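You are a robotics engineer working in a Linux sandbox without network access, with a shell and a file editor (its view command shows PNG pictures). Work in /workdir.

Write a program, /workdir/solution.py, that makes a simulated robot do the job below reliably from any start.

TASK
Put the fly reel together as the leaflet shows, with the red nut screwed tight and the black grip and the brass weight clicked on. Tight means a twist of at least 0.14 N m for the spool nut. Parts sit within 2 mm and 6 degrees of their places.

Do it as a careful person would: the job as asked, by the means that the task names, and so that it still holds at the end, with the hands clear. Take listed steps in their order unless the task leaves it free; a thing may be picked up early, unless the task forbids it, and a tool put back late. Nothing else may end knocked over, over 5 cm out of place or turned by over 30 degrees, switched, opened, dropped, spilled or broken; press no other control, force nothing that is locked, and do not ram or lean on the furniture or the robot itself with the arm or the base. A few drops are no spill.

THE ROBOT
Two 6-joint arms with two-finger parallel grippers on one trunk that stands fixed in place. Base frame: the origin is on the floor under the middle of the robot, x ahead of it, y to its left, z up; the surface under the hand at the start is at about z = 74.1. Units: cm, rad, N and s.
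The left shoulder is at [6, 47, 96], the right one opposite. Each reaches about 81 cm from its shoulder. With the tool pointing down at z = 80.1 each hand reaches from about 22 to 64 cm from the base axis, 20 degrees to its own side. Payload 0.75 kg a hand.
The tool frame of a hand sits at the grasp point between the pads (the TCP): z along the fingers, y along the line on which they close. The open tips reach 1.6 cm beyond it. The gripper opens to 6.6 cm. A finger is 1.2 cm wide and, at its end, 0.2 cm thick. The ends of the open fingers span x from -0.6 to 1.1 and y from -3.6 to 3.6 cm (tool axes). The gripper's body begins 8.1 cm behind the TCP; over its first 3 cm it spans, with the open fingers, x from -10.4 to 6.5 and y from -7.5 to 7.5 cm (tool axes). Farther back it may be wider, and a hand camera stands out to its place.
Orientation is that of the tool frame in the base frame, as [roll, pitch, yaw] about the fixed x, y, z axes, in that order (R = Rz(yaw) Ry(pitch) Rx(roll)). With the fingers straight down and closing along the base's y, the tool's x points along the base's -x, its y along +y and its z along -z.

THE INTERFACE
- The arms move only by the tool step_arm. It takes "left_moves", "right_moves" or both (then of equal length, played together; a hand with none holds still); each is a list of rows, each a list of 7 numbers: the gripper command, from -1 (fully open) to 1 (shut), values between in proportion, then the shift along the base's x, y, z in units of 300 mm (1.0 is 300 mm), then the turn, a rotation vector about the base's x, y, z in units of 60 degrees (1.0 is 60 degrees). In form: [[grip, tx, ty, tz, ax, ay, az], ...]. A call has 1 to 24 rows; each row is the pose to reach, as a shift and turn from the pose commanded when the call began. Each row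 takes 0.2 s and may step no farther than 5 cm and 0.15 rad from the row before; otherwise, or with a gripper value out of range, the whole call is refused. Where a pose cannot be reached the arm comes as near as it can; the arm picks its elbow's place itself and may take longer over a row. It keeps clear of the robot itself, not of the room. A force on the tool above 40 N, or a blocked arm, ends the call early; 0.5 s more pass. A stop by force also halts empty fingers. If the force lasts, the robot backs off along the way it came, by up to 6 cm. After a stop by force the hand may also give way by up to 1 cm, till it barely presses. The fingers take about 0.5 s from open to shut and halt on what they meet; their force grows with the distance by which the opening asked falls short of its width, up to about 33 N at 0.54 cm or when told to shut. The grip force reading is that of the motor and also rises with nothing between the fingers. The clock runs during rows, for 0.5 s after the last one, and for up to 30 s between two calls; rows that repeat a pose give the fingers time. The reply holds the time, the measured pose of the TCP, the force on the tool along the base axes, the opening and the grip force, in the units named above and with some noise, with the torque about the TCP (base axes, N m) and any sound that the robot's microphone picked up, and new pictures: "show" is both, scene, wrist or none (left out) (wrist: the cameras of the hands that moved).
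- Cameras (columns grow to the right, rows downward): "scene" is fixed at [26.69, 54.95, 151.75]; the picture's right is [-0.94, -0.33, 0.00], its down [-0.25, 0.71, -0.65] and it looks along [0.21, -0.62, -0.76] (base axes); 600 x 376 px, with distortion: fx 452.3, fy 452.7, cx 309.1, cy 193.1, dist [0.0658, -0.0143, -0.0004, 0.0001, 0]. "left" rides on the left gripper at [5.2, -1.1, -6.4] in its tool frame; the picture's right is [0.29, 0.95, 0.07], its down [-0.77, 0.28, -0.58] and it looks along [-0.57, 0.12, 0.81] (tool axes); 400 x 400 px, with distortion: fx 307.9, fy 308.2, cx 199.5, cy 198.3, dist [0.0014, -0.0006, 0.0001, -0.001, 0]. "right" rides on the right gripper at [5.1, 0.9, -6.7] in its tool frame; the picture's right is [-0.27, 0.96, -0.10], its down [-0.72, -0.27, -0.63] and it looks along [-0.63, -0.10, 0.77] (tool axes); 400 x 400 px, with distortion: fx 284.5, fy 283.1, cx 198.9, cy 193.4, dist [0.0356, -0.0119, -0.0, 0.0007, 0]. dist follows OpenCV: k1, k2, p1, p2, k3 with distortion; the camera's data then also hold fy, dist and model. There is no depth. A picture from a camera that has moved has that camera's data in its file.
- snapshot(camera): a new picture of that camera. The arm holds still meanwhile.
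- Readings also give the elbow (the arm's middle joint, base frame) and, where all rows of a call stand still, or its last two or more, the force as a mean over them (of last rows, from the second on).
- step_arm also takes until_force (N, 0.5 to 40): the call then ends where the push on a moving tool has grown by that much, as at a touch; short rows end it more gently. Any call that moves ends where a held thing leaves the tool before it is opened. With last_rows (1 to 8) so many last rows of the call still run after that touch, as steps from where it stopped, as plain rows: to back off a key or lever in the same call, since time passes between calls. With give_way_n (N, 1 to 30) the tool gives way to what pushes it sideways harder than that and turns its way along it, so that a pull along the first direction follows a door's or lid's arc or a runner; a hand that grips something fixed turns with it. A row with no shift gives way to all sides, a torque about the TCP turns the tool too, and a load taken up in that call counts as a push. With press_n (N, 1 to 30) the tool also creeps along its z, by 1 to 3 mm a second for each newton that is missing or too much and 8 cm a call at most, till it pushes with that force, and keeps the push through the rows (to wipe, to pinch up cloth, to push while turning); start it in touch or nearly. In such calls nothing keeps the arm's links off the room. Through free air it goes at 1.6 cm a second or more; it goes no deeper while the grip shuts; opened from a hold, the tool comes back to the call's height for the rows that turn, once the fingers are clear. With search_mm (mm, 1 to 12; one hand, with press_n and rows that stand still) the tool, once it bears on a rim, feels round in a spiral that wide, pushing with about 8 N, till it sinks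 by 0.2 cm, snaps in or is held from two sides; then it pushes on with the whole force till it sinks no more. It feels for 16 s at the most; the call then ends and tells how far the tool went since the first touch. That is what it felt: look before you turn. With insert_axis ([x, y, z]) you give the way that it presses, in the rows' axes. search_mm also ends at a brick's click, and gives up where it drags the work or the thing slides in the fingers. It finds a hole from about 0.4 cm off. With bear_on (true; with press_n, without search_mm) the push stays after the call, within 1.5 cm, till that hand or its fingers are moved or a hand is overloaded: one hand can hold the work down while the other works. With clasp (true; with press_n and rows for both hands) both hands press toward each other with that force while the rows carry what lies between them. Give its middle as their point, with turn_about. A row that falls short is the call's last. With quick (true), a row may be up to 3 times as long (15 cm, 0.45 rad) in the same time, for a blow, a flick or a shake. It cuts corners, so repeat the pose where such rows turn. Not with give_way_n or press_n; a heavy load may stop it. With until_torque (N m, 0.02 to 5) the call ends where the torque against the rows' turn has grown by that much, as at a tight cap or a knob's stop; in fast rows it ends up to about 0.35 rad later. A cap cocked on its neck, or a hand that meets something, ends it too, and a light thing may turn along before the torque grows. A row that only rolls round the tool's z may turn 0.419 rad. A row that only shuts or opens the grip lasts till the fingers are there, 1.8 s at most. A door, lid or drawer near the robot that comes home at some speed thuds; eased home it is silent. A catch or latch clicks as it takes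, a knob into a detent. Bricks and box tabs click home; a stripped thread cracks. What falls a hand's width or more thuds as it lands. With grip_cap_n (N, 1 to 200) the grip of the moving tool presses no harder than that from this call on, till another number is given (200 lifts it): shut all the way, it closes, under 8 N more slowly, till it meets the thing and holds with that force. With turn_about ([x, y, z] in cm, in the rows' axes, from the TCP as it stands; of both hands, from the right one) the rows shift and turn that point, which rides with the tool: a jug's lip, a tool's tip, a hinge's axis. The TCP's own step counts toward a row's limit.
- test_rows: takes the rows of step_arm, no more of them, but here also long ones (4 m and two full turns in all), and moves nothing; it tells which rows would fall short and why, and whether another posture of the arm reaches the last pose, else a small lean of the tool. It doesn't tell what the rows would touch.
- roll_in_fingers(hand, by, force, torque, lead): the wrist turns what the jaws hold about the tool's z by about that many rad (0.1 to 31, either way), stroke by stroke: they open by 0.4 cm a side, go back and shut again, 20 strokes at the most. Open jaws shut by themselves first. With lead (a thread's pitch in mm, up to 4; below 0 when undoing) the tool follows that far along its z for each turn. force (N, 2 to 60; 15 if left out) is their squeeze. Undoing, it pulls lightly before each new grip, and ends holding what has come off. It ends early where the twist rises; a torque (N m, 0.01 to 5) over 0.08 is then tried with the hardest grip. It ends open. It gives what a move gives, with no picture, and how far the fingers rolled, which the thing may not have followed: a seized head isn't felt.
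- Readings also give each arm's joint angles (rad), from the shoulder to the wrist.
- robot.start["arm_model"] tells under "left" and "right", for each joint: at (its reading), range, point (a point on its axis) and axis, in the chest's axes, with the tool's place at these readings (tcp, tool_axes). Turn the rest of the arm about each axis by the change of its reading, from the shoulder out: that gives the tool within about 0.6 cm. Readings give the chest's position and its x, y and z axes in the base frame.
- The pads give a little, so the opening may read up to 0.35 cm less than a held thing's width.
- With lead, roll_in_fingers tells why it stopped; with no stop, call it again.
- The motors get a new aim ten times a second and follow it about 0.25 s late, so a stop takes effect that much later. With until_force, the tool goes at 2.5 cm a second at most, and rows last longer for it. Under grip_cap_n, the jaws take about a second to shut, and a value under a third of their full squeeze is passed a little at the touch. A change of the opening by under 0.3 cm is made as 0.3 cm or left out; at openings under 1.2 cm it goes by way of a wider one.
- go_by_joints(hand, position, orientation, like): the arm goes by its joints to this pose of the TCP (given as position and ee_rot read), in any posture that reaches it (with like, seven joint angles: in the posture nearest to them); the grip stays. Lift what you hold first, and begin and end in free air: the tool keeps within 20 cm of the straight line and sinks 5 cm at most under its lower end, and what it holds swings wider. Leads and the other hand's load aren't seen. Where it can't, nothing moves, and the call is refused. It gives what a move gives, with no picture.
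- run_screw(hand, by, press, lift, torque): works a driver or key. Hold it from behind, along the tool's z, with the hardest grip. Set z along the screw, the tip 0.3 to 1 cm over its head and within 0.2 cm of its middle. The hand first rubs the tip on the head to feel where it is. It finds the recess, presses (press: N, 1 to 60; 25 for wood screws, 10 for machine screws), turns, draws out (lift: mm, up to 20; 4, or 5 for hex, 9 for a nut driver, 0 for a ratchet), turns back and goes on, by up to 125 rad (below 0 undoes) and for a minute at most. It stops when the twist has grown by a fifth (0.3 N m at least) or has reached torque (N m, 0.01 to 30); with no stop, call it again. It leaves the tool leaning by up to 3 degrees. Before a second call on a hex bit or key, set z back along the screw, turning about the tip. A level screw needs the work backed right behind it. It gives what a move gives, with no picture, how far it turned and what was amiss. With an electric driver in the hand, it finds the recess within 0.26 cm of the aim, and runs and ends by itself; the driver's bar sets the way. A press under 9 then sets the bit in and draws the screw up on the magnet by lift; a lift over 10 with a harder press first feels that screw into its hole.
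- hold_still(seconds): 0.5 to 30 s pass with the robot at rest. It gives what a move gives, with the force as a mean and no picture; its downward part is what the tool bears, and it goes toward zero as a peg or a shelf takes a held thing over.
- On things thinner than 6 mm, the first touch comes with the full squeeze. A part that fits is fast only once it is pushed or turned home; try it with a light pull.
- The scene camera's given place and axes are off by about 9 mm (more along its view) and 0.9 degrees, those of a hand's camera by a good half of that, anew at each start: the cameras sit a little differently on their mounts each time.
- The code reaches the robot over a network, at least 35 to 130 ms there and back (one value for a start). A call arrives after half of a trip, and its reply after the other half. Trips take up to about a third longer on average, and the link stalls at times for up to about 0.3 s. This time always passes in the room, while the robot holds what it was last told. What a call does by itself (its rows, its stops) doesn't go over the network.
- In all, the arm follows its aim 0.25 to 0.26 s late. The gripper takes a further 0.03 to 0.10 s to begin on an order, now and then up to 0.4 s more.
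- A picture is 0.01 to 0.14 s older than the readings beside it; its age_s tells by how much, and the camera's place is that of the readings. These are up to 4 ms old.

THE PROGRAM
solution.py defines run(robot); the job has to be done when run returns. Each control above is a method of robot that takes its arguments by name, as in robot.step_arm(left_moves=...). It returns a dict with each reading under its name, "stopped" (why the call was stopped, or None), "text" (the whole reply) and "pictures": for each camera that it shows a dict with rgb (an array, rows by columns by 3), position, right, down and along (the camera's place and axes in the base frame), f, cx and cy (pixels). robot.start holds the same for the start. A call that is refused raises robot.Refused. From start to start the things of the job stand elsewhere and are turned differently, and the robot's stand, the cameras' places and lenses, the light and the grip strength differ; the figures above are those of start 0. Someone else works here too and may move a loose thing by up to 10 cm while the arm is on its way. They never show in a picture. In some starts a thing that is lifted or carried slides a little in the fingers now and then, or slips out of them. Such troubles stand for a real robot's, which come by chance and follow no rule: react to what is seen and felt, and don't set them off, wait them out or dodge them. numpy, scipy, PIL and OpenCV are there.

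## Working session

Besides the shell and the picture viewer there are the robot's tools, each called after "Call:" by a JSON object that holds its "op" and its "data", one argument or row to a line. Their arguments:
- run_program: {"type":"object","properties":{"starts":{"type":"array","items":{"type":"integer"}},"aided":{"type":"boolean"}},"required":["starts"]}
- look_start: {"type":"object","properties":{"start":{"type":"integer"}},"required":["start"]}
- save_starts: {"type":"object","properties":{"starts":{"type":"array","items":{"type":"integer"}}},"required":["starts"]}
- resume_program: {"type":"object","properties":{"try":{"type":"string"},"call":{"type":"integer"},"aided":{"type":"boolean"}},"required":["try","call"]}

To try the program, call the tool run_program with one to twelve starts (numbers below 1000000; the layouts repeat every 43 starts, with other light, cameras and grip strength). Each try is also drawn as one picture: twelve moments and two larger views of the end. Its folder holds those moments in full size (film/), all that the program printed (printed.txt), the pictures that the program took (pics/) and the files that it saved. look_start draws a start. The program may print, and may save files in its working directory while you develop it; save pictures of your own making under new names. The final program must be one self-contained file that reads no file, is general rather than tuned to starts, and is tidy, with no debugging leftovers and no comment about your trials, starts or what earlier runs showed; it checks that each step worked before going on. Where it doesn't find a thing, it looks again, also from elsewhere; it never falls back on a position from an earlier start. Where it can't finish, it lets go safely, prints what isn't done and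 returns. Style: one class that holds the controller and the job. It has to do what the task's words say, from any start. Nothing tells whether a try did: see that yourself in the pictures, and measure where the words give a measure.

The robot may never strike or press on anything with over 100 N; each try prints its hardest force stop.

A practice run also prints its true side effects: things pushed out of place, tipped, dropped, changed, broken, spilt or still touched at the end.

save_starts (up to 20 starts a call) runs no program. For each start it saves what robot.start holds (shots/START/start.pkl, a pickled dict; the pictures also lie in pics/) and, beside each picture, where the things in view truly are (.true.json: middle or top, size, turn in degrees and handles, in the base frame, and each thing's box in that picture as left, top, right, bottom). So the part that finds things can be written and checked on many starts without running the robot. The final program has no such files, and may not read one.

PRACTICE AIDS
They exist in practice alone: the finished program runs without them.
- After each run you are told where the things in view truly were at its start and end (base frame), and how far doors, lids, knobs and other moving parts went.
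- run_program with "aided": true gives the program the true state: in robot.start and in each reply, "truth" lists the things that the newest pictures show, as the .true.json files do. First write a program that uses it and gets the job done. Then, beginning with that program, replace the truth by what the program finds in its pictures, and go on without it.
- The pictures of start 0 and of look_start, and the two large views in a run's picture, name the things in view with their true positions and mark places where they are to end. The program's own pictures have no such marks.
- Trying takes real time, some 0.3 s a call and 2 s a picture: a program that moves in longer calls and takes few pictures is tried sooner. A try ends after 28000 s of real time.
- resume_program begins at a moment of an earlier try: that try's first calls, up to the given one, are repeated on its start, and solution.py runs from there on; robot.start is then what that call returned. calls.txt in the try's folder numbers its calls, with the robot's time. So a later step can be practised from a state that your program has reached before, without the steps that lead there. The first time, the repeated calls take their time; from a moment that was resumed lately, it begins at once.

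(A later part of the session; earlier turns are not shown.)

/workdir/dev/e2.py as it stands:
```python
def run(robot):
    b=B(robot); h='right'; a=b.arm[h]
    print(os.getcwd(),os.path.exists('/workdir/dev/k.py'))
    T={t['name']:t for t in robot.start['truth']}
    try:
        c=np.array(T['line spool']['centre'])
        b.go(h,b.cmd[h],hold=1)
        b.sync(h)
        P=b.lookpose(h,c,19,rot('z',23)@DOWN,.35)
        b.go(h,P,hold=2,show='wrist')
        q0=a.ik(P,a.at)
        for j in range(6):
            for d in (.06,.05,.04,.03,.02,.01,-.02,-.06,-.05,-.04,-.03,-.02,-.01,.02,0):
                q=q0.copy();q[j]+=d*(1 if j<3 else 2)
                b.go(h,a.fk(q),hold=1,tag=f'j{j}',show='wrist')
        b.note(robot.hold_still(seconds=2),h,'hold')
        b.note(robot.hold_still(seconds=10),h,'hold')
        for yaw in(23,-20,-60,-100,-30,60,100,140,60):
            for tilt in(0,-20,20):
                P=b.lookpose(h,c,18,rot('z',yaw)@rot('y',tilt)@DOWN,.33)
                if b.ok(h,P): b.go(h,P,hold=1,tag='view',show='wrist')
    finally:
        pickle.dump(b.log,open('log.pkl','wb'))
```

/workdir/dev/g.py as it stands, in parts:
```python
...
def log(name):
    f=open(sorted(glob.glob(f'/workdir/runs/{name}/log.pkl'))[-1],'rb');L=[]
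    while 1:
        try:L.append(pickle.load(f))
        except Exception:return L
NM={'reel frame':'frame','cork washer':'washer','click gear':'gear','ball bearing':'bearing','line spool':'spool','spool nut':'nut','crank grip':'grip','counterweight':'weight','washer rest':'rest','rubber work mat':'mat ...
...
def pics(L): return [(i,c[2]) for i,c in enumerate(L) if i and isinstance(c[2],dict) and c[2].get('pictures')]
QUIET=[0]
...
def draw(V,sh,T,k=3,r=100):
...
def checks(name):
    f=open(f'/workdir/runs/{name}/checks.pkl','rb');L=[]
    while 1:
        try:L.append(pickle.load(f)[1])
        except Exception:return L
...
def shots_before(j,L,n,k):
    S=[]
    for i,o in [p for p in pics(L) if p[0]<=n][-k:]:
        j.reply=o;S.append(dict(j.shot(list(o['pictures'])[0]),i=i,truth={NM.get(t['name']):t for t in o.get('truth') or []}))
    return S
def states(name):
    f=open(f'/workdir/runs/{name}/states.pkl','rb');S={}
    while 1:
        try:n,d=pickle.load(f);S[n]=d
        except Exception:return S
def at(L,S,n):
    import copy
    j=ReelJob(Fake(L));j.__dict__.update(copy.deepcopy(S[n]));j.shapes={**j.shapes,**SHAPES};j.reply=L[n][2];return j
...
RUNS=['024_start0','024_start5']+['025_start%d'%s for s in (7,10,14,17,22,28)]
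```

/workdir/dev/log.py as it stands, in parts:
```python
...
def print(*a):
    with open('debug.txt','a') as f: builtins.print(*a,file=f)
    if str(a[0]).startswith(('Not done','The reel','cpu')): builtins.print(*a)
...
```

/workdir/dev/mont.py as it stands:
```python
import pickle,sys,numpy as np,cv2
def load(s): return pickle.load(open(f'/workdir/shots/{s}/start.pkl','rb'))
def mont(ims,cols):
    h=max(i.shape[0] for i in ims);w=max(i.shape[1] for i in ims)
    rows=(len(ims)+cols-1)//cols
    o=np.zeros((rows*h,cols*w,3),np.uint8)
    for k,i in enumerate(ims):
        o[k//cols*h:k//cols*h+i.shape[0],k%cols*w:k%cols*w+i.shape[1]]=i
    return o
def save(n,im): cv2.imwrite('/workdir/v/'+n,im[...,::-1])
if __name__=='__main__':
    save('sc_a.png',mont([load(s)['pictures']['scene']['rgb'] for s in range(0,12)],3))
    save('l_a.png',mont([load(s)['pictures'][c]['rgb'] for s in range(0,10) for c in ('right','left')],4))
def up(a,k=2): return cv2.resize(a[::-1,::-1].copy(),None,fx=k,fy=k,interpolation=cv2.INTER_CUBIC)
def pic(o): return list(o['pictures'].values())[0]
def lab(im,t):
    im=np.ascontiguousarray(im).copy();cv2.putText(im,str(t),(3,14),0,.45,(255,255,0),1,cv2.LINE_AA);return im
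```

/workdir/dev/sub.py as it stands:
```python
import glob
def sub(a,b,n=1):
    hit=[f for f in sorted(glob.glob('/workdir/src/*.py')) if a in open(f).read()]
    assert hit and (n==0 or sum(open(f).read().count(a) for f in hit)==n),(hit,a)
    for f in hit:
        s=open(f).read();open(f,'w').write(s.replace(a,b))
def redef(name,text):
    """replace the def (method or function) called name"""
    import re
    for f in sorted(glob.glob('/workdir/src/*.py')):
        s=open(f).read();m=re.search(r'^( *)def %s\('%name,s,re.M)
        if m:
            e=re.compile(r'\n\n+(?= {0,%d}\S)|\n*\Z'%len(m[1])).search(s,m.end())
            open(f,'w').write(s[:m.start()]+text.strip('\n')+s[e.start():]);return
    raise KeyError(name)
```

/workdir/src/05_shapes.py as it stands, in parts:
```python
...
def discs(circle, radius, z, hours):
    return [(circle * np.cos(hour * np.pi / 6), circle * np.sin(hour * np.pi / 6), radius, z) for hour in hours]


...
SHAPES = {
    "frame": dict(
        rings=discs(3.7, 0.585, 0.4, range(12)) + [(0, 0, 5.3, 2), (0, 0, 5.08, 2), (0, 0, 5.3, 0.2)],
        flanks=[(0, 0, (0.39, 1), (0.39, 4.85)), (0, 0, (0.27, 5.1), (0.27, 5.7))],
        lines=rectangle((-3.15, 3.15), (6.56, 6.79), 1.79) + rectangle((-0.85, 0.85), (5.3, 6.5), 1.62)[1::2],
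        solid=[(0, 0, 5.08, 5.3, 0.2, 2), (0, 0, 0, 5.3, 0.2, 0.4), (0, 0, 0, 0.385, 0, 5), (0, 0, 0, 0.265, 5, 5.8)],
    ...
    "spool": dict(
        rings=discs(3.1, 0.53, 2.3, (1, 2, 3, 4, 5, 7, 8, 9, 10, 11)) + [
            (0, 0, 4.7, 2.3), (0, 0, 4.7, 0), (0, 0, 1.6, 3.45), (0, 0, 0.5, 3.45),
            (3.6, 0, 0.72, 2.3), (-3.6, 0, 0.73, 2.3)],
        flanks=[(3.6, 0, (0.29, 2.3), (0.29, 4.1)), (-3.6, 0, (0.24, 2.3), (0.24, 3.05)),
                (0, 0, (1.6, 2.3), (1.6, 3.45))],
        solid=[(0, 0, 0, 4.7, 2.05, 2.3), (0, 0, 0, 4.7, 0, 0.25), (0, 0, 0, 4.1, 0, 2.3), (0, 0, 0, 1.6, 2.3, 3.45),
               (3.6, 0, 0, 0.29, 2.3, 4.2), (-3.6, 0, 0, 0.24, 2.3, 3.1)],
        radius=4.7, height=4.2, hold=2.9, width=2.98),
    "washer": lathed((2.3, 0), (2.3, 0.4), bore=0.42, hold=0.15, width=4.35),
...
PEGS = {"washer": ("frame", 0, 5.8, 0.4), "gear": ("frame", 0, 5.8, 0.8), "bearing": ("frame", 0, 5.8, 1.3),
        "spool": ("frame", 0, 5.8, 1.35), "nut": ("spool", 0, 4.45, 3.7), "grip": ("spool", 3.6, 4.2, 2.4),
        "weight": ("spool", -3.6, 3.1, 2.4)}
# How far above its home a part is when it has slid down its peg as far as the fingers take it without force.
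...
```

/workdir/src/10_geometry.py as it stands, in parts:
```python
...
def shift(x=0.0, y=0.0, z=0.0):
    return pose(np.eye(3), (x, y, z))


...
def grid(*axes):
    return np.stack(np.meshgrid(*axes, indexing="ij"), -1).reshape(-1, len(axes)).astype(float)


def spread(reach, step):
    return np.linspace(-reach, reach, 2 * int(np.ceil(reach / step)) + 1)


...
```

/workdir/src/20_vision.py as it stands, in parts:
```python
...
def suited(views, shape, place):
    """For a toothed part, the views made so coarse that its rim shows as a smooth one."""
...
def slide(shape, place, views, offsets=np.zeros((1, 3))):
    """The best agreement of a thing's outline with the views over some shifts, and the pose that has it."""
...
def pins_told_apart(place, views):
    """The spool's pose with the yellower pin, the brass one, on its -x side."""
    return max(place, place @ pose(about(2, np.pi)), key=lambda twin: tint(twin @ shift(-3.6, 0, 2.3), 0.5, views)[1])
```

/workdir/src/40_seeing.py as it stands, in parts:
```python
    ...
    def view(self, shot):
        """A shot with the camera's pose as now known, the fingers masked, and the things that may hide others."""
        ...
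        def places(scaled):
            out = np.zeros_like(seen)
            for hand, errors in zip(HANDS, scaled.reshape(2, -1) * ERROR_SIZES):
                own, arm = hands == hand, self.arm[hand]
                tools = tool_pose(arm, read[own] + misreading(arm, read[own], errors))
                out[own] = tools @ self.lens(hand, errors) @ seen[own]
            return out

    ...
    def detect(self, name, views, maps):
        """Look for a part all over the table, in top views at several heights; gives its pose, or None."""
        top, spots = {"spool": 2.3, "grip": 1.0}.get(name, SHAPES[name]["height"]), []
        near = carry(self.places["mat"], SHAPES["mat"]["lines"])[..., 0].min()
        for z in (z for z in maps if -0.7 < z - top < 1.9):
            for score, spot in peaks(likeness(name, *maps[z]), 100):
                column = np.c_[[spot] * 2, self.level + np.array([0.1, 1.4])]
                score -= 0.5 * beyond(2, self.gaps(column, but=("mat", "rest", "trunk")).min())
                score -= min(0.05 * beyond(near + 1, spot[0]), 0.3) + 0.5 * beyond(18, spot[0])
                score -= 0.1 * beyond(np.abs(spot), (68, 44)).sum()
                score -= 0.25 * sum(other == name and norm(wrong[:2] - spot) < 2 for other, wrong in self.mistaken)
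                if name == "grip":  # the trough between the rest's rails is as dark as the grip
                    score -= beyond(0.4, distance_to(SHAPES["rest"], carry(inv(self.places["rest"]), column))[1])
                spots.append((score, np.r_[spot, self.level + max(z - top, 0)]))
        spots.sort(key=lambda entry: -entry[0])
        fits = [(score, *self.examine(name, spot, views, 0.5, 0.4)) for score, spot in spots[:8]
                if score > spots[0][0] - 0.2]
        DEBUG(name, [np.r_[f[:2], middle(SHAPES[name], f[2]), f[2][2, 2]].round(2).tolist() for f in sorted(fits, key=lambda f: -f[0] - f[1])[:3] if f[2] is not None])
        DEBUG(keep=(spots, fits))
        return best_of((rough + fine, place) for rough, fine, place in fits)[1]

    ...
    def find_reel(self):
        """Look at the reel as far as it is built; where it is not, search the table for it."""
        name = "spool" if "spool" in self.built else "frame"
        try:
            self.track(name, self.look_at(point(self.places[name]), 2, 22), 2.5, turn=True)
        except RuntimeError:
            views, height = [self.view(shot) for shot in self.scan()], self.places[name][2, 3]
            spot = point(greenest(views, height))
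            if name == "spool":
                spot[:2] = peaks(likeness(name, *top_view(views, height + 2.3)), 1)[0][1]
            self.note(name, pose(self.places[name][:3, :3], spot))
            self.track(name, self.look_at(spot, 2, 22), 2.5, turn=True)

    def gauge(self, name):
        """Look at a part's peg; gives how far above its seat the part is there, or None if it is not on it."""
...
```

```bash
cd /workdir/dev && cat > /tmp/e.py <<'E'
import sys;sys.path.insert(0,'/workdir/dev')
from sub import *
sub('''        rings=discs(3.1, 0.53, 2.3, (1, 2, 3, 4, 5, 7, 8, 9, 10, 11)) + [
            (0, 0, 4.7, 2.3), (0, 0, 4.7, 0), (0, 0, 1.6, 3.45), (0, 0, 0.5, 3.45),
            (3.6, 0, 0.72, 2.3), (-3.6, 0, 0.73, 2.3)],
        flanks=[(3.6, 0, (0.29, 2.3), (0.29, 4.1)), (-3.6, 0, (0.24, 2.3), (0.24, 3.05)),
                (0, 0, (1.6, 2.3), (1.6, 3.45))],
        solid=[(0, 0, 0, 4.7, 2.05, 2.3), (0, 0, 0, 4.7, 0, 0.25), (0, 0, 0, 4.1, 0, 2.3), (0, 0, 0, 1.6, 2.3, 3.45),
               (3.6, 0, 0, 0.29, 2.3, 4.2), (-3.6, 0, 0, 0.24, 2.3, 3.1)],
        radius=4.7, height=4.2, hold=2.9, width=2.98),''','''        rings=discs(3.1, 0.53, 2.4, (1, 2, 3, 4, 5, 7, 8, 9, 10, 11)) + [
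            (0, 0, 4.7, 2.4), (0, 0, 4.7, 0.1), (0, 0, 1.6, 3.55), (0, 0, 0.5, 3.55),
            (3.6, 0, 0.72, 2.4), (-3.6, 0, 0.73, 2.4)],
        flanks=[(3.6, 0, (0.29, 2.4), (0.29, 4.2)), (-3.6, 0, (0.24, 2.4), (0.24, 3.15)),
                (0, 0, (1.6, 2.4), (1.6, 3.55))],
        solid=[(0, 0, 0, 4.7, 2.15, 2.4), (0, 0, 0, 4.7, 0.1, 0.35), (0, 0, 0, 4.1, 0.1, 2.4),
               (0, 0, 0, 1.6, 2.4, 3.55), (3.6, 0, 0, 0.29, 2.4, 4.3), (-3.6, 0, 0, 0.24, 2.4, 3.2)],
        radius=4.7, height=4.2, hold=3.0, width=2.98),''')
sub('''"nut": ("spool", 0, 4.45, 3.7), "grip": ("spool", 3.6, 4.2, 2.4),
        "weight": ("spool", -3.6, 3.1, 2.4)}''','''"nut": ("spool", 0, 4.5, 3.65), "grip": ("spool", 3.6, 4.3, 2.45),
        "weight": ("spool", -3.6, 3.2, 2.45)}''')
sub('shift(-3.6, 0, 2.3)','shift(-3.6, 0, 2.4)')
sub('{"spool": 2.3,','{"spool": 2.4,')
sub('height + 2.3','height + 2.4')
E
python /tmp/e.py; grep -n "2\.3\b" ../src/*.py
cat > q2.py <<'E'
from g import *
QUIET[0]=1
import g
out=[]
def DB(*a,**k):
    if a and a[0]=='gauge':out.append(a)
g.DEBUG=DB
names=list(PEGS)
for r in sys.argv[1:] or RUNS:
    L=log(r);S=states(r);C=checks(r);last={}
    for c in C:
        if c['what']==['gauge']:last[c['name']]=c['n']
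    line=r
    for have,ask in [('washer','gear'),('gear','bearing'),('bearing','spool'),('spool','nut'),('nut','grip'),('spool','grip'),('nut','weight'),('grip','weight'),('spool','weight')]+[(n,n) for n in names]:
        if have not in last:continue
        n=last[have];j=at(L,S,n);sh=shots_before(j,L,n,2);j.look_at=lambda *a:sh
        if have!=ask:
            if j.gauge(have) is None:continue
            j.built.append(have)
        try:j.gauge(ask);a=out[-1];line+=' %s%s %.2f/%.2f'%('+' if have==ask else '-',ask[:2],a[2]-a[5],a[3][2])
        except RuntimeError as e:line+=' '+ask+' ERR'
    print(line)
E
python q2.py
```

```text
../src/05_shapes.py:41:    "washer": lathed((2.3, 0), (2.3, 0.4), bore=0.42, hold=0.15, width=4.35),
../src/05_shapes.py:80:              (0, 0, -21, 4.5), (-9.3, 0, -12.3, 3), (-5.5, 0, -12.5, 2.5)]
../src/20_vision.py:131:    distinct = (peak >= np.maximum(before, after)) * peak ** 2 / (peak ** 2 + (2.3 * view["grain"]) ** 2)
024_start0 -ge 0.32/-0.21 -be -0.10/-0.40 -sp -0.02/-0.46 -nu -0.39/0.21 -gr 0.13/-0.01 -gr 0.22/0.00 -we 0.52/-0.17 -we 0.10/-0.32 -we 0.42/-0.15 +wa 0.89/-0.00 +ge 0.67/0.07 +be 0.75/-0.00 +sp 0.84/-0.01 +nu 0.61/0.01 +gr 0.68/-0.02 +we 0.73/-0.08
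024_start5 -ge 0.36/0.75 -be 0.18/2.52 -sp 0.04/-0.13 -nu -0.35/0.89 -gr 0.28/-0.25 -gr 0.28/-0.26 -we 0.34/-0.19 -we -0.02/-0.05 -we 0.33/-0.20 +wa 0.89/0.03 +ge 0.73/-0.08 +be 0.58/0.01 +sp 0.83/0.04 +nu 0.56/-0.02 +gr 0.65/-0.05 +we 0.72/0.05
025_start7 -ge 0.30/0.37 -be -0.39/-0.30 -sp 0.14/-0.28 -nu -0.37/1.05 -gr 0.23/-0.19 -gr 0.27/-0.17 -we 0.19/-0.32 -we 0.05/-0.13 -we 0.11/-0.18 +wa 0.88/-0.00 +ge 0.61/-0.07 +be 0.59/-0.02 +sp 0.88/0.12 +nu 0.53/-0.02 +gr 0.74/-0.02 +we 0.66/0.03
025_start10 -ge 0.33/0.87 -be -0.16/1.15 -sp -0.07/-0.14 -nu -0.23/-0.02 -gr 0.18/-0.07 -gr 0.13/0.07 -we 0.53/-0.23 -we 0.24/0.44 -we 0.45/-0.10 +wa 0.86/-0.04 +ge 0.65/-0.00 +be 0.70/-0.06 +sp 0.86/-0.03 +nu 0.57/0.01 +gr 0.66/0.12 +we 0.70/0.04
025_start14 -ge 0.29/0.62 -be -0.15/-0.12 -sp 0.15/-0.18 -nu -0.32/0.38 -gr 0.18/-0.06 -gr 0.30/-0.22 -we 0.45/-0.12 -we -0.06/-0.17 -we 0.38/-0.16 +wa 0.88/0.01 +ge 0.64/0.08 +be 0.73/-0.02 +sp 0.80/0.13 +nu 0.55/-0.04 +gr 0.54/-0.12 +we 0.50/-0.09
025_start17 -ge 0.36/-0.18 -be -0.02/0.05 -sp 0.17/0.21 -nu -0.34/0.79 -gr 0.13/-0.04 -gr 0.03/-0.25 -we 0.46/-0.06 -we 0.41/-0.36 +wa 0.85/-0.02 +ge 0.72/0.04 +be 0.72/0.01 +sp 0.76/-0.01 +nu 0.63/0.02 +gr 0.21/-0.32
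025_start22 -ge 0.32/0.71 -be 0.08/2.46 -sp -0.01/-0.18 -nu -0.29/-0.12 -gr 0.16/-0.03 -gr 0.24/0.10 -we 0.40/-0.21 -we 0.07/0.02 -we 0.20/-0.09 +wa 0.89/0.01 +ge 0.77/0.12 +be 0.59/-0.01 +sp 0.90/0.02 +nu 0.55/-0.05 +gr 0.66/-0.04 +we 0.61/-0.05
025_start28 -ge 0.25/0.48 -be -0.21/0.10 -sp 0.09/0.21 -nu -0.34/0.44 -gr 0.15/0.01 -gr 0.44/0.05 -we 0.49/-0.06 -we 0.16/-0.28 -we 0.39/-0.25 +wa 0.89/-0.03 +ge 0.42/0.06 +be 0.75/-0.01 +sp 0.87/0.04 +nu 0.59/-0.00 +gr 0.67/-0.04 +we 0.67/0.01
```

```bash
cd /workdir/dev && cat > q3.py <<'E'
from g import *
QUIET[0]=1
import g
out=[]
def DB(*a,**k):
    if a and a[0]=='gauge':out.append((a,k['check'][1]))
g.DEBUG=DB
names=list(PEGS);R={};ims=[]
for r in sys.argv[1:] or RUNS:
    L=log(r);S=states(r);C=checks(r);last={}
    for c in C:
        if c['what']==['gauge']:last[c['name']]=c['n']
    for have,ask in [('washer','gear'),('nut','grip'),('spool','grip'),('nut','weight'),('grip','weight'),('spool','weight')]+[(n,n) for n in ('gear','grip','weight')]:
        if have not in last or (r=='025_start17' and have=='grip'):continue
        n=last[have];j=at(L,S,n);sh=shots_before(j,L,n,2);j.look_at=lambda *a:sh
        if have!=ask:
            if j.gauge(have) is None:continue
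            j.built.append(have)
        j.gauge(ask);a,P=out[-1];j.places.pop(ask,None);V=suited([j.view(s) for s in sh],SHAPES[ask],P);S_=SHAPES[ask]
        top=slide(dict(rings=[x for x in S_['rings'] if x[3]>0 and x[2]>.6]),P,V)[0]
        base,x,tip,home=PEGS[ask]
        bare=slide(dict(flanks=[f for f in SHAPES['spool']['flanks'] if f[0]==x]),j.places['spool'],V,grid(spread(.06,.03),spread(.06,.03),[0]))[0] if x else slide(SHAPES['washer'],j.places['washer'],V)[0]
        R.setdefault((ask,have==ask),[]).append([a[2],top,min(slide(S_,P,[v])[0] for v in V),bare])
        if ask=='weight' and a[2]>.44 and len(ims)<24:ims+=draw(V,S_,P,3,70)
for k,v in sorted(R.items()):print(k);print(np.array(v).T)
save('s.png',mont(ims,6))
E
python q3.py
```

```text
Traceback (most recent call last):
  File "/workdir/dev/q3.py", line 22, in <module>
    bare=slide(dict(flanks=[f for f in SHAPES['spool']['flanks'] if f[0]==x]),j.places['spool'],V,grid(spread(.06,.03),spread(.06,.03),[0]))[0] if x else slide(SHAPES['washer'],j.places['washer'],V)[0]
         ~~~~~^^^^^^^^^^^^^^^^^^^^^^^^^^^^^^^^^^^^^^^^^^^^^^^^^^^^^^^^^^^^^^^^^^^^^^^^^^^^^^^^^^^^^^^^^^^^^^^^^^^^^^^^^^^^^^^^^^^^^^^^^^^^^^
  File "/workdir/solution.py", line 475, in slide
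    points, pixels, normals, share = trace(view, shape, place)
                                     ~~~~~^^^^^^^^^^^^^^^^^^^^
  File "/workdir/solution.py", line 416, in trace
    own, tangents = outline(shape, point(inv(seen)), spacing * norm(point(seen)) / view["f"])
                    ~~~~~~~^^^^^^^^^^^^^^^^^^^^^^^^^^^^^^^^^^^^^^^^^^^^^^^^^^^^^^^^^^^^^^^^^^
  File "/workdir/solution.py", line 408, in outline
    points, tangents = np.vstack(points), np.vstack(tangents)
                       ~~~~~~~~~^^^^^^^^
ValueError: need at least one array to concatenate
```

View /workdir/v/s.png

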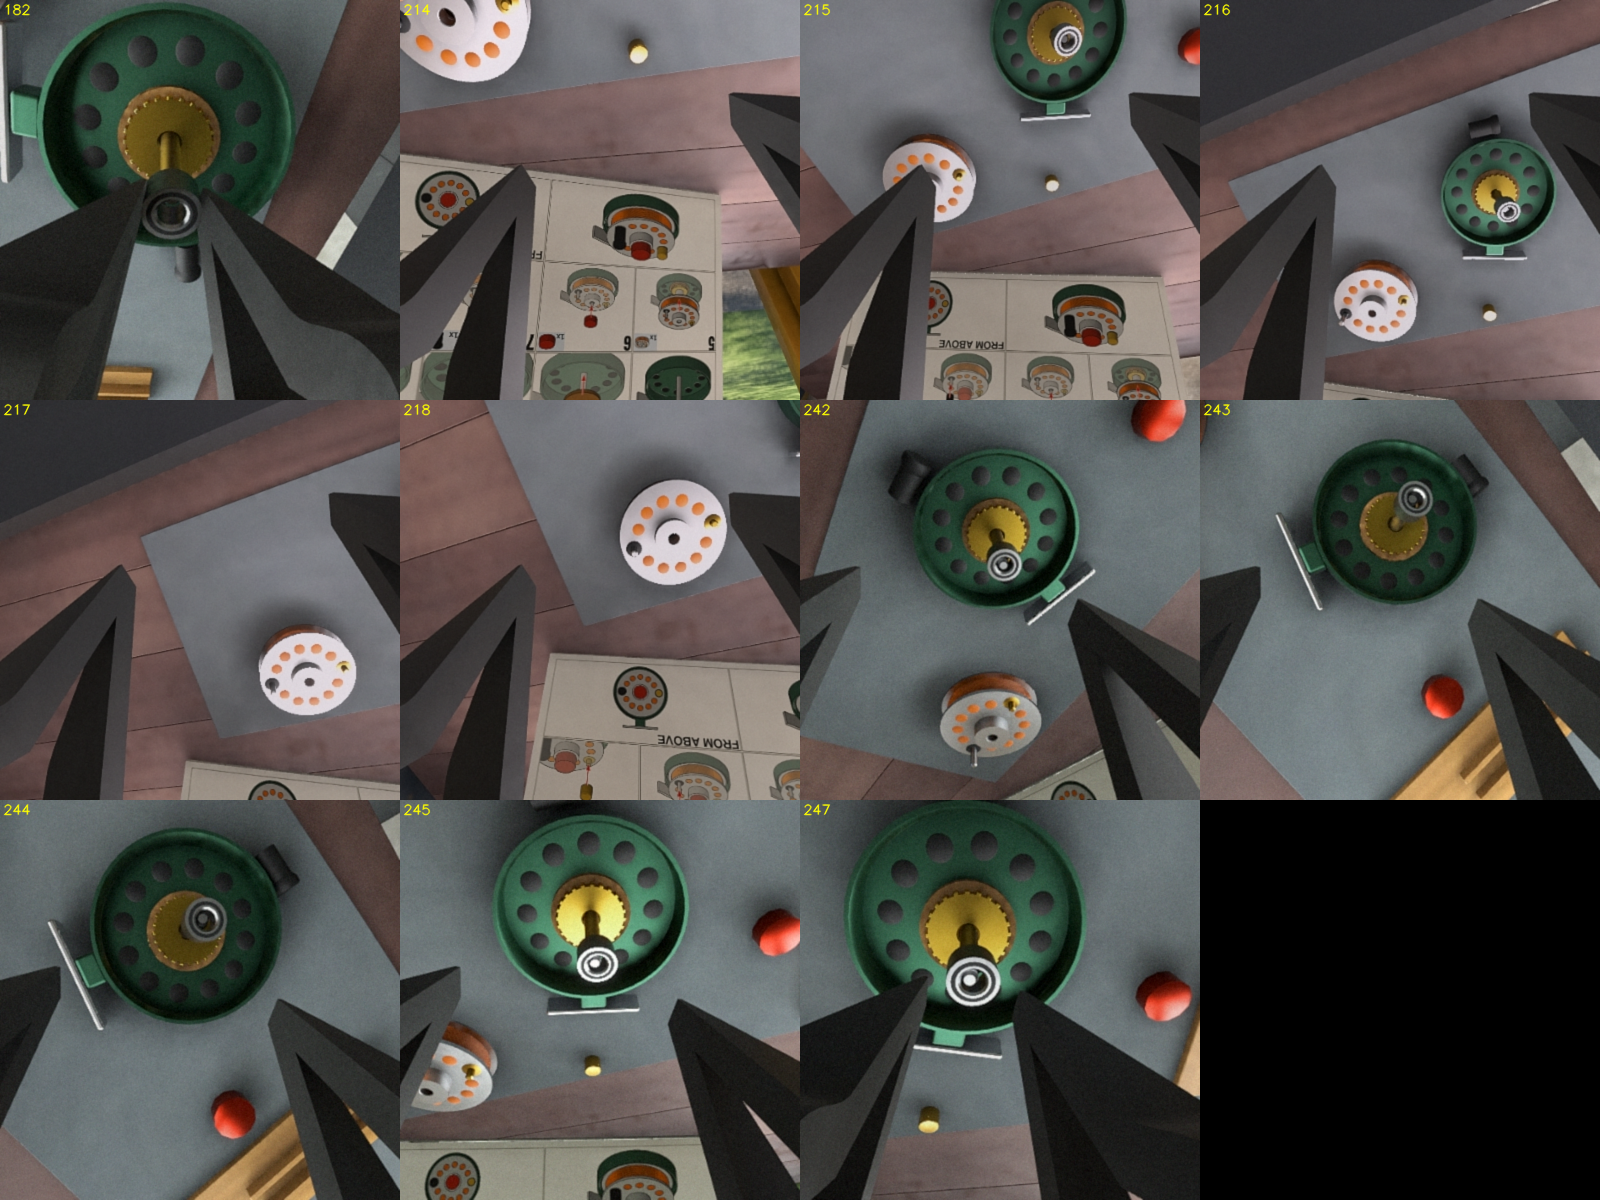

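```bash
cd /workdir/dev && sed -i "s/bare=slide(dict(flanks=/bare=slide(dict(rings=[(x,0,.22,tip)],flanks=/" q3.py && python q3.py
```

```text
('gear', False)
[[0.32 0.36 0.3  0.33 0.29 0.36 0.32 0.25]
 [0.3  0.49 0.36 0.41 0.41 0.39 0.39 0.31]
 [0.24 0.3  0.3  0.27 0.27 0.31 0.26 0.15]
 [0.89 0.91 0.88 0.87 0.91 0.89 0.89 0.9 ]]
('gear', True)
[[0.67 0.73 0.61 0.65 0.64 0.72 0.77 0.42]
 [0.73 0.7  0.68 0.67 0.62 0.68 0.76 0.52]
 [0.66 0.62 0.5  0.55 0.52 0.61 0.68 0.35]
 [0.88 0.87 0.87 0.81 0.85 0.88 0.82 0.86]]
('grip', False)
[[ 0.13  0.22  0.28  0.28  0.23  0.27  0.18  0.13  0.18  0.3   0.13  0.03  0.16  0.24  0.15  0.44]
 [-0.06 -0.05  0.24  0.24  0.18  0.29  0.16  0.   -0.01  0.25 -0.09 -0.03 -0.01  0.08 -0.01  0.36]
 [ 0.1   0.21  0.22  0.07 -0.06  0.08 -0.15  0.12  0.17  0.04  0.08  0.01  0.13  0.11  0.07  0.29]
 [ 0.29  0.28  0.27  0.26  0.22  0.45  0.46  0.17  0.3   0.29  0.41  0.29  0.31  0.46  0.32  0.23]]
('grip', True)
[[ 0.68  0.65  0.74  0.66  0.54  0.66  0.67]
 [ 0.56  0.55  0.69  0.61  0.54  0.52  0.66]
 [ 0.63  0.6   0.68  0.61  0.36  0.64  0.66]
 [ 0.01  0.01 -0.03  0.04  0.    0.01  0.02]]
('weight', False)
[[ 0.52  0.1   0.42  0.34  0.19  0.33  0.19  0.05  0.11  0.53  0.24  0.45  0.45 -0.06  0.38  0.46  0.41  0.4   0.22  0.2   0.49  0.16  0.39]
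 [ 0.47  0.06  0.37  0.37  0.06  0.33  0.15 -0.08 -0.    0.43  0.17  0.47  0.41 -0.1   0.35  0.3   0.4   0.38  0.    0.11  0.44  0.1   0.41]
 [ 0.17  0.06  0.01 -0.17 -0.01 -0.09  0.09 -0.07 -0.03  0.1   0.04  0.07  0.11 -0.07 -0.08  0.24  0.01  0.01  0.    0.2   0.28  0.13  0.01]
 [ 0.28  0.38 -0.    0.19  0.    0.08  0.2   0.24  0.2   0.27  0.33  0.15  0.25  0.18  0.07  0.25  0.16  0.24  0.43  0.21  0.19  0.32  0.21]]
('weight', True)
[[ 0.73  0.72  0.66  0.7   0.5   0.61  0.67]
 [ 0.69  0.62  0.63  0.68  0.4   0.52  0.6 ]
 [ 0.65  0.6   0.62  0.64  0.34  0.48  0.62]
 [ 0.    0.   -0.01  0.03  0.02 -0.03  0.01]]
```

```bash
cd /workdir && for r in runs/024_* runs/025_*; do echo -n "$r "; grep "grasp nut" $r/debug.txt | head -1;  grep " twist \|grasp nut" $r/debug.txt | awk '{ if ($2=="grasp") printf("\n   "); else if ($3>=0) {gsub(/\]/,"",$0); printf("%s%s ", ($3=="0.55"?"":($3=="0"?"z":"s")), $NF)} }' | tail -4; echo; done; cat runs/025_start28/printed.txt | tail -20
```

```text
runs/024_start0 224 grasp nut 2.54 32.80
   0.06 0.12 0.06 0.07 0.1 0.1 0.06 0.11 0.09 
   0.06 0.07 0.08 0.08 0.07 0.02 0.06 0.07 0.1 
   0.06 0.06 0.08 0.11 0.11 0.07 0.03 0.06 0.03 
   0.09 0.06 0.03 0.08 0.04 0.13 0.3 s0.13 s0.22 s0.09 s0.1 
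runs/024_start5 267 grasp nut 2.58 33.00
   0.08 0.02 0.05 0.07 0.05 0.05 0.05 0.13 0.07 
   0.09 0.09 0.08 0.07 0.06 0.05 0.1 0.07 0.06 
   0.08 0.09 0.02 0.09 0.03 0.06 0.02 0.04 0.05 
   0.1 0.12 0.09 0.05 0.09 0.15 s0.05 s0.1 s0.24 s0.24 
runs/025_start10 375 grasp nut 2.59 25.10
   z-0.04 0.04 0.03 0.02 0.04 0.12 0.02 0.02 0.04 0.01 
   z0.01 0.02 0.04 0.03 0.03 0.11 0.04 0.03 0.07 0.02 
   z0. 0.04 0.04 0.05 0.01 0.02 0.06 -0.03 0.09 -0.02 
   z0.03 0.03 0.05 0.11 0.11 0.06 0.08 0.11 0.11 0.39 s0.49 s0.41 s0.48 s0.4 s0.38 s0.36 
runs/025_start14 254 grasp nut 2.55 33.20
   z-0.01 0.06 0.06 0.05 0.06 0.02 0.02 0.09 0.06 0.05 
   z-0.02 0.01 0.07 0.07 0.1 0.06 0.04 0.07 0.07 0. 
   z0. 0.11 0.12 0.07 0.06 0.05 0.1 0.04 0.07 0.02 
   z-0.01 0.02 0.1 0.07 0.09 0.07 0.21 s0.24 s0.23 s0.25 s0.22 s0.13 s0.19 
runs/025_start17 228 grasp nut 2.57 30.70
   z-0.04 0.06 0.04 0.05 0.07 -0.01 0.06 0.07 0.03 0.02 
   z-0.02 0.05 0.1 0.08 0.09 0.07 0.08 0.04 0.06 0.05 
   z-0.03 0.08 0.1 0.08 0.1 0.07 0.04 0.04 0.03 0.09 
   z0. 0.07 0.06 0.02 0.07 0.05 0.07 0.04 0.06 0.18 s0.17 s0.19 s0.2 s0.21 s0.25 s0.26 
runs/025_start22 290 grasp nut 2.55 33.20
   z-0.03 0.07 0.05 0.02 0.04 0.05 0.06 0.04 0.1 0.06 
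   z-0.02 0.08 0.08 0.07 0.08 0.06 0.07 0.09 0.08 0.08 
   z-0.01 0.12 0.1 0.07 0.04 0.06 0.08 0.09 0.1 0.1 
   z-0.03 0.1 0.04 0.05 0.05 0.07 0.31 s0.36 s0.2 s0.36 s0.3 s0.18 s0.27 
runs/025_start28 229 grasp nut 2.60 22.50
   z-0.01 0.01 0.01 0.02 0.06 0.07 0.1 0.03 0.03 0.05 
   z-0.05 0.04 0.01 0.07 0.08 0.08 0.07 0.06 0.09 0.06 
   z-0.02 0.05 0.08 0.02 -0.01 0.07 0.12 0.1 0.11 0.08 
   z0.01 0.03 0.03 0.07 0.05 0.01 0.21 s0.19 s0.18 s0.21 s0.19 s0.22 s0.2 0.3 s0.1 s0.12 s0.23 s0.15 s-0.02 s0.08 
runs/025_start7 252 grasp nut 2.59 33.10
   z0.05 0.02 0.05 0.1 0.01 0. -0.01 -0.04 0. 0.03 
   z-0.02 0. 0.02 0.02 0.03 -0.03 -0.01 0. 0.05 -0.02 
   z0.01 0.06 0. 0.04 0.05 0.03 -0.04 0. 0.03 0.01 
   z0.03 0. 0.07 0.02 0.1 0.13 0.33 s0.3 s0.29 s0.29 s0.44 s0.32 s0.45 
The reel is put together.
cpu 119 calls 551
```

```bash
cd /workdir/dev && cat n1.py n2.py; cat > n3.py <<'E'
from g import *
for r in sys.argv[1:] or RUNS:
    L=log(r);line=r
    tw=[i for i,c in enumerate(L) if 'tighten' in c[3]]
    P=[(i,{NM.get(t['name']):t for t in o.get('truth') or []}) for i,o in pics(L) if tw[0]<=i<=tw[-1]+4]
    for i,T in P[-4:-1]:line+=' | %d f %s n %s z %s'%(i,T.get('frame',{}).get('yaw'),T.get('nut',{}).get('yaw'),T.get('nut',{}).get('centre',[0]*3)[2])
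    print(line)
    hand='left' if 'left_moves' in L[tw[-1]][1] else 'right'
    for i in tw[-10:-2]:
        o=L[i][2];print('     ',i,'q6 %.3f'%o[hand+'_joint angles'][6],'z',o[hand+'_position'][2],'Fz',o[hand+'_contact_force'][2],'Mz',o[hand+'_moment'][2],'w',o[hand+'_grip_width'],o[hand+'_gripper_force'])
E
python n3.py 025_start14 025_start17 025_start28 025_start10 025_start7
```

```text
from g import *
for r in sys.argv[1:]:
    L=log(r);I=[i for i,c in enumerate(L) if 'tighten' in c[3]];h='left' if 'left_moves' in L[I[0]][1] else 'right'
    print(r,h,'run Mz',np.percentile([L[i][2][h+'_moment'][2] for i in I[:-12] if 'stroke' in L[i][3]],(0,10,50,90,100)))
    for i in I[-11:]:
        o=L[i][2];T={NM.get(t['name']):t for t in o.get('truth') or []}
        print(i,L[i][3][-4:-2],o[h+'_joint angles'][-1],o[h+'_position'][2],o[h+'_contact_force'],o[h+'_moment'],o[h+'_grip_width'],[(k,T[k]['yaw'],T[k]['centre'][2]) for k in('frame','nut') if k in T])
from g import *
for r in sys.argv[1:]:
    L=log(r);last=None
    for i,c in enumerate(L):
        if not isinstance(c[2],dict):continue
        T={NM.get(t['name']):t for t in c[2].get('truth') or []}
        if 'frame' in T:
            y=T['frame']['yaw']
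            if last is not None and abs(y-last)>=2:
                h='left' if 'left_moves' in c[1] else 'right';print(i,c[3][-5:-2],last,y,c[2][h+'_contact_force'],c[2][h+'_moment'])
            last=y
025_start14 | 415 f -98.0 n 99.0 z 80.7 | 434 f -99.0 n -89.0 z 80.6 | 435 f -99.0 n -89.0 z 80.6
      423 q6 -0.093 z 82.05 Fz 10.2 Mz 0.07 w 2.58 33.1
      424 q6 -0.625 z 82.0 Fz 12.2 Mz 0.21 w 2.58 32.9
      425 q6 -0.653 z 82.0 Fz 11.2 Mz 0.24 w 2.58 33.4
      426 q6 -0.681 z 82.0 Fz 10.5 Mz 0.23 w 2.58 32.9
      427 q6 -0.702 z 81.99 Fz 12.0 Mz 0.25 w 2.58 32.8
      428 q6 -0.726 z 81.98 Fz 13.7 Mz 0.22 w 2.58 32.8
      429 q6 -0.757 z 81.94 Fz 18.5 Mz 0.13 w 2.58 33.1
      430 q6 -0.787 z 81.94 Fz 13.6 Mz 0.19 w 2.58 32.9
025_start17 | 387 f -82.0 n -34.0 z 79.6 | 409 f -84.0 n 44.0 z 79.5 | 410 f -84.0 n 44.0 z 79.5
      398 q6 -1.789 z 81.06 Fz 12.8 Mz 0.06 w 2.54 29.8
      399 q6 -2.332 z 80.98 Fz 13.9 Mz 0.18 w 2.54 30.0
      400 q6 -2.361 z 80.98 Fz 13.7 Mz 0.17 w 2.54 30.0
      401 q6 -2.389 z 80.98 Fz 12.6 Mz 0.19 w 2.54 29.7
      402 q6 -2.421 z 80.97 Fz 11.6 Mz 0.2 w 2.54 30.0
      403 q6 -2.452 z 80.96 Fz 17.6 Mz 0.21 w 2.54 30.1
      404 q6 -2.482 z 80.97 Fz 9.7 Mz 0.25 w 2.54 30.4
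      405 q6 -2.505 z 80.96 Fz 13.3 Mz 0.26 w 2.54 29.7
025_start28 | 421 f -89.0 n -63.0 z 80.1 | 447 f -90.0 n 93.0 z 80.0 | 448 f -90.0 n 93.0 z 80.0
      436 q6 -0.927 z 81.7 Fz 11.8 Mz 0.2 w 2.57 23.5
      437 q6 -1.468 z 81.39 Fz 7.4 Mz 0.3 w 2.64 22.8
      438 q6 -1.501 z 81.36 Fz 13.4 Mz 0.1 w 2.64 23.5
      439 q6 -1.539 z 81.33 Fz 14.1 Mz 0.12 w 2.6 22.6
      440 q6 -1.571 z 81.31 Fz 9.8 Mz 0.23 w 2.6 22.8
      441 q6 -1.607 z 81.25 Fz 14.0 Mz 0.15 w 2.6 23.1
      442 q6 -1.651 z 81.16 Fz 10.2 Mz -0.02 w 2.57 23.2
      443 q6 -1.693 z 81.11 Fz 14.9 Mz 0.08 w 2.54 22.6
025_start10 | 510 f -109.0 n -92.0 z 80.4 | 532 f -112.0 n 8.0 z 80.3 | 533 f -112.0 n 8.0 z 80.3
      521 q6 -1.778 z 81.45 Fz 7.8 Mz 0.11 w 2.59 25.2
      522 q6 -2.307 z 81.28 Fz 12.0 Mz 0.39 w 2.5 24.9
      523 q6 -2.320 z 81.28 Fz 12.8 Mz 0.49 w 2.47 25.1
      524 q6 -2.335 z 81.28 Fz 14.5 Mz 0.41 w 2.47 24.8
      525 q6 -2.342 z 81.28 Fz 14.0 Mz 0.48 w 2.47 25.2
      526 q6 -2.363 z 81.27 Fz 15.8 Mz 0.4 w 2.47 25.5
      527 q6 -2.377 z 81.27 Fz 16.4 Mz 0.38 w 2.47 24.7
      528 q6 -2.395 z 81.27 Fz 11.7 Mz 0.36 w 2.47 25.2
025_start7 | 405 f -82.0 n -50.0 z 79.2 | 424 f -88.0 n 132.0 z 79.2 | 425 f -88.0 n 132.0 z 79.2
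      413 q6 0.164 z 80.5 Fz 10.5 Mz 0.13 w 2.55 33.2
      414 q6 0.682 z 80.38 Fz 9.9 Mz 0.33 w 2.55 33.7
      415 q6 0.702 z 80.38 Fz 11.6 Mz 0.3 w 2.56 33.0
      416 q6 0.721 z 80.38 Fz 11.1 Mz 0.29 w 2.56 32.8
      417 q6 0.742 z 80.38 Fz 11.1 Mz 0.29 w 2.56 33.3
      418 q6 0.754 z 80.37 Fz 12.3 Mz 0.44 w 2.56 33.4
      419 q6 0.773 z 80.34 Fz 16.9 Mz 0.32 w 2.56 33.5
      420 q6 0.784 z 80.34 Fz 12.3 Mz 0.45 w 2.56 33.2
```

```bash
cd /workdir/dev && cat d2.py par.sh d3.py d1.py; head -52 ../runs/025_start10/debug.txt | tail -36 | cut -c1-200
```

```text
from g import *
for n in pick():
    j,S,L=job(n);j.__dict__.update(pickle.load(open(f'/tmp/{n}.pkl','rb')));j.level=j.places['frame'][2,3]-.2;T={};j.shapes=dict(SHAPES)
    for s in S[:18]:T.update(s['truth'])
    x=j.sightings[0];F=j.view([s for s in S if s['i']==x['i']][0])['camera']@x['seen'];S=S[:18]
    F=j.places['frame']=match(SHAPES['frame'],F,[j.view(s) for s in S],.3,.2,turn=True)[1];off=point(F,y=.75)-[*T['frame']['centre'][:2],T['frame']['foot_top_z'][0]]
    o=[n[9:]];det=j.detect
    def detect(k,*a):
        Q=det(k,*a);sh=SHAPES[k];ok=lambda p,r=1:norm((p-off-T[k]['centre'])[:2])<r;sp,fits=KEPT[0]
        o.append('| %s %s%.2f/%.2f %d'%(k[:3],'' if ok(middle(sh,Q)) else 'BAD ',max([f[0] for f in sp if ok(f[1],1.5)],default=0),max([f[0] for f in sp if not ok(f[1],1.5)],default=0),round(Q[2,2])));return Q
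    j.detect=detect;t=time.time();j.take_stock(S);print(*o,'%.0f'%(time.time()-t),flush=True)
    del j.robot,j.detect;pickle.dump(j.__dict__,open(f'/tmp/{n}_S.pkl','wb'))
export OMP_NUM_THREADS=1 OPENBLAS_NUM_THREADS=1
(python $1 A > /tmp/a.txt 2>&1 & python $1 B > /tmp/b.txt 2>&1; wait); cat /tmp/a.txt /tmp/b.txt
from g import *
ims=[]
for n in ['019_start0','019_start14','019_start28','018_start38','019_start36','019_start5']:
    QUIET[0]=1
    j,S,L=job(n);j.__dict__.update(pickle.load(open(f'/tmp/{n}_S.pkl','rb')));S=S[:18];j.places.pop('grip')
    V=[j.view(s) for s in S];maps={z:top_view(V,j.level+z) for z in(1.1,2.1)}
    j.detect('grip',V,maps);sp,fits=KEPT[0]
    print(n,truth(L)['grip']['centre'],[np.r_[f[:2],middle(SHAPES['grip'],f[2])].round(2).tolist() for f in fits if f[2] is not None])
    im=maps[1.1][0].clip(0,255).astype(np.uint8)
    for s,p in sp[:5]:
        c=tuple(((p[:2]-(14,-54))/CELL).astype(int).tolist());cv2.circle(im,c,16,(255,0,0),1);cv2.putText(im,'%.2f'%s,(c[0]+16,c[1]+int(12*(p[2]-j.level))),0,.45,(255,255,0))
    ims.append(im)
save('s.png',cv2.resize(mont(ims[:4],4),None,fx=.85,fy=.85))
from g import *
R={}
for n in STARTS:
    j,S,L=job(n);j.__dict__.update(pickle.load(open(f'/tmp/{n}.pkl','rb')));T=truth(L);F=j.places['frame']
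    off=point(F,y=.75)-[*T['frame']['centre'][:2],T['frame']['foot_top_z'][0]];V=[j.view(s) for s in S[:18]];P={}
    for k in('spool','washer','gear','nut','bearing','weight','grip'):
        t=T[k];sh=SHAPES[k];G=shift(*off+[*t['centre'][:2],t['foot_top_z'][0]])
        if k=='grip':G=pose(about(1,1.5),off+t['centre'])@shift(z=-1.34)
        W=sorted([v for v in V if trace(v,sh,G)[3]>.7],key=lambda v:norm(point(v['camera']-G)))[:5]
        sc,Q=match(sh,G,W,.7,.4,turn=True);P[k]=Q;R.setdefault(k,[]).append([sc,len(W),*tint(sh,Q,W),*(middle(sh,Q)-middle(sh,G))])
        if k=='spool':R[k][-1].append(np.degrees(wrap(heading(Q[:3,0])-np.radians(t['yaw']))))
    pickle.dump((P,off),open(f'/tmp/{n}_P.pkl','wb'))
for k in R:print(k);print(np.array(R[k]).T[[0,1,2,3,6]+[7]*(k=='spool')])
49 frame left 0 0.73 1.00 0.31 [ 0.02 -0.01 -0.04]
50 frame left 0 0.75 1.00 0.37 [-0.03 -0.02  0.02]
51 frame left 0 0.75 1.00 0.36 [-0.    0.04 -0.01]
51 leaflet 204 266
51 mat 0.43
51 rest 0.58
51 spool [[0.8, 0.79, 40.59, -12.08, 76.62, 1.0]]
51 | TRUE spool [ 0.09  0.22 -0.08] tilt 0/0 dyaw 1
51 gear [[0.62, 0.71, 36.62, 20.61, 76.45, 1.0]]
51 | TRUE gear [0.02 0.21 0.15] tilt 0/0
51 washer [[0.64, 0.77, 30.12, 20.85, 76.28, 1.0], [0.54, 0.77, 30.12, 20.85, 76.24, 1.0]]
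51 | TRUE washer [ 0.02  0.25 -0.02] tilt 0/0
51 nut [[0.75, 0.59, 36.89, 14.72, 75.35, 1.0]]
51 | TRUE nut [0.09 0.32 0.05] tilt 0/0
51 bearing [[0.49, 0.65, 45.93, -0.09, 74.44, 1.0], [0.52, 0.6, 41.42, 29.1, 74.86, 1.0], [0.47, 0.59, 41.32, 29.07, 75.31, 1.0]]
51 | TRUE bearing [  4.63 -28.89  -0.76] tilt 0/0
51 weight [[0.35, 0.26, 41.49, 29.08, 75.12, -1.0], [0.25, 0.3, 45.42, 18.34, 74.51, 0.0], [0.27, 0.27, 41.42, 29.07, 75.66, 1.0]]
51 | TRUE weight [-4.01 29.48 -0.08] tilt 180/0
51 grip [[0.82, 0.39, 26.22, 3.14, 75.6, 0.07], [0.83, 0.34, 26.27, 3.2, 75.05, 0.07]]
51 | TRUE grip [-0.58  0.04  0.2 ] tilt 86/86
51 survey 12.13 18 | TRUE frame [ 0.16  0.19 -0.15] tilt 0/0 dyaw -0
51 station 38.89 2.31
51 move frame 2.57 right [ 30.81 -23.85  79.66] [ 0. -0. -1.] [29.11 -6.4  79.63] [ 0. -0. -1.]
53 track frame 0.78 [0.67] [ 0.02  0.01 -0.  ] | TRUE frame [ 0.18  0.19 -0.14] tilt 0/0 dyaw -0
54 track frame 0.80 [0.67 0.63] [-0.   -0.02  0.01] | TRUE frame [ 0.18  0.17 -0.13] tilt 0/0 dyaw -0
55 track frame 0.81 [0.63 0.51] [-0.01 -0.02 -0.  ] | TRUE frame [ 0.17  0.16 -0.13] tilt 0/0 dyaw -0
55 pick [ 0.05 -0.01  0.06]
56 grasp frame 0.70 24.60
58 inspect frame 0.79 0.79 [0.01 0.03 0.  ] [-0.16 -0.18  0.  ] | TRUE frame [ 0.06  0.17 -0.14] tilt 0/0 dyaw 0
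60 lower 1.68 [-0.05 -0.14 -0.23] [-3.1 -6.8  2.4]
61 lower 1.47 [ 0.01 -0.03 -0.03] [ 0.1  0.8 -3.9]
62 lower 1.26 [0.11 0.1  0.17] [-1.4 -1.1  3.7]
63 lower 1.05 [0.15 0.18 0.28] [-1.1 -2.9  3.4]
64 lower 0.84 [0.15 0.14 0.45] [-1.7 -4.3  7.6]
69 track frame 0.80 [0.96 0.97] [-0.01 -0.01  0.03] | TRUE frame [ 0.09  0.2  -0.11] tilt 0/0 dyaw -0
69 ===== washer t 220.40 cpu 55.27
```

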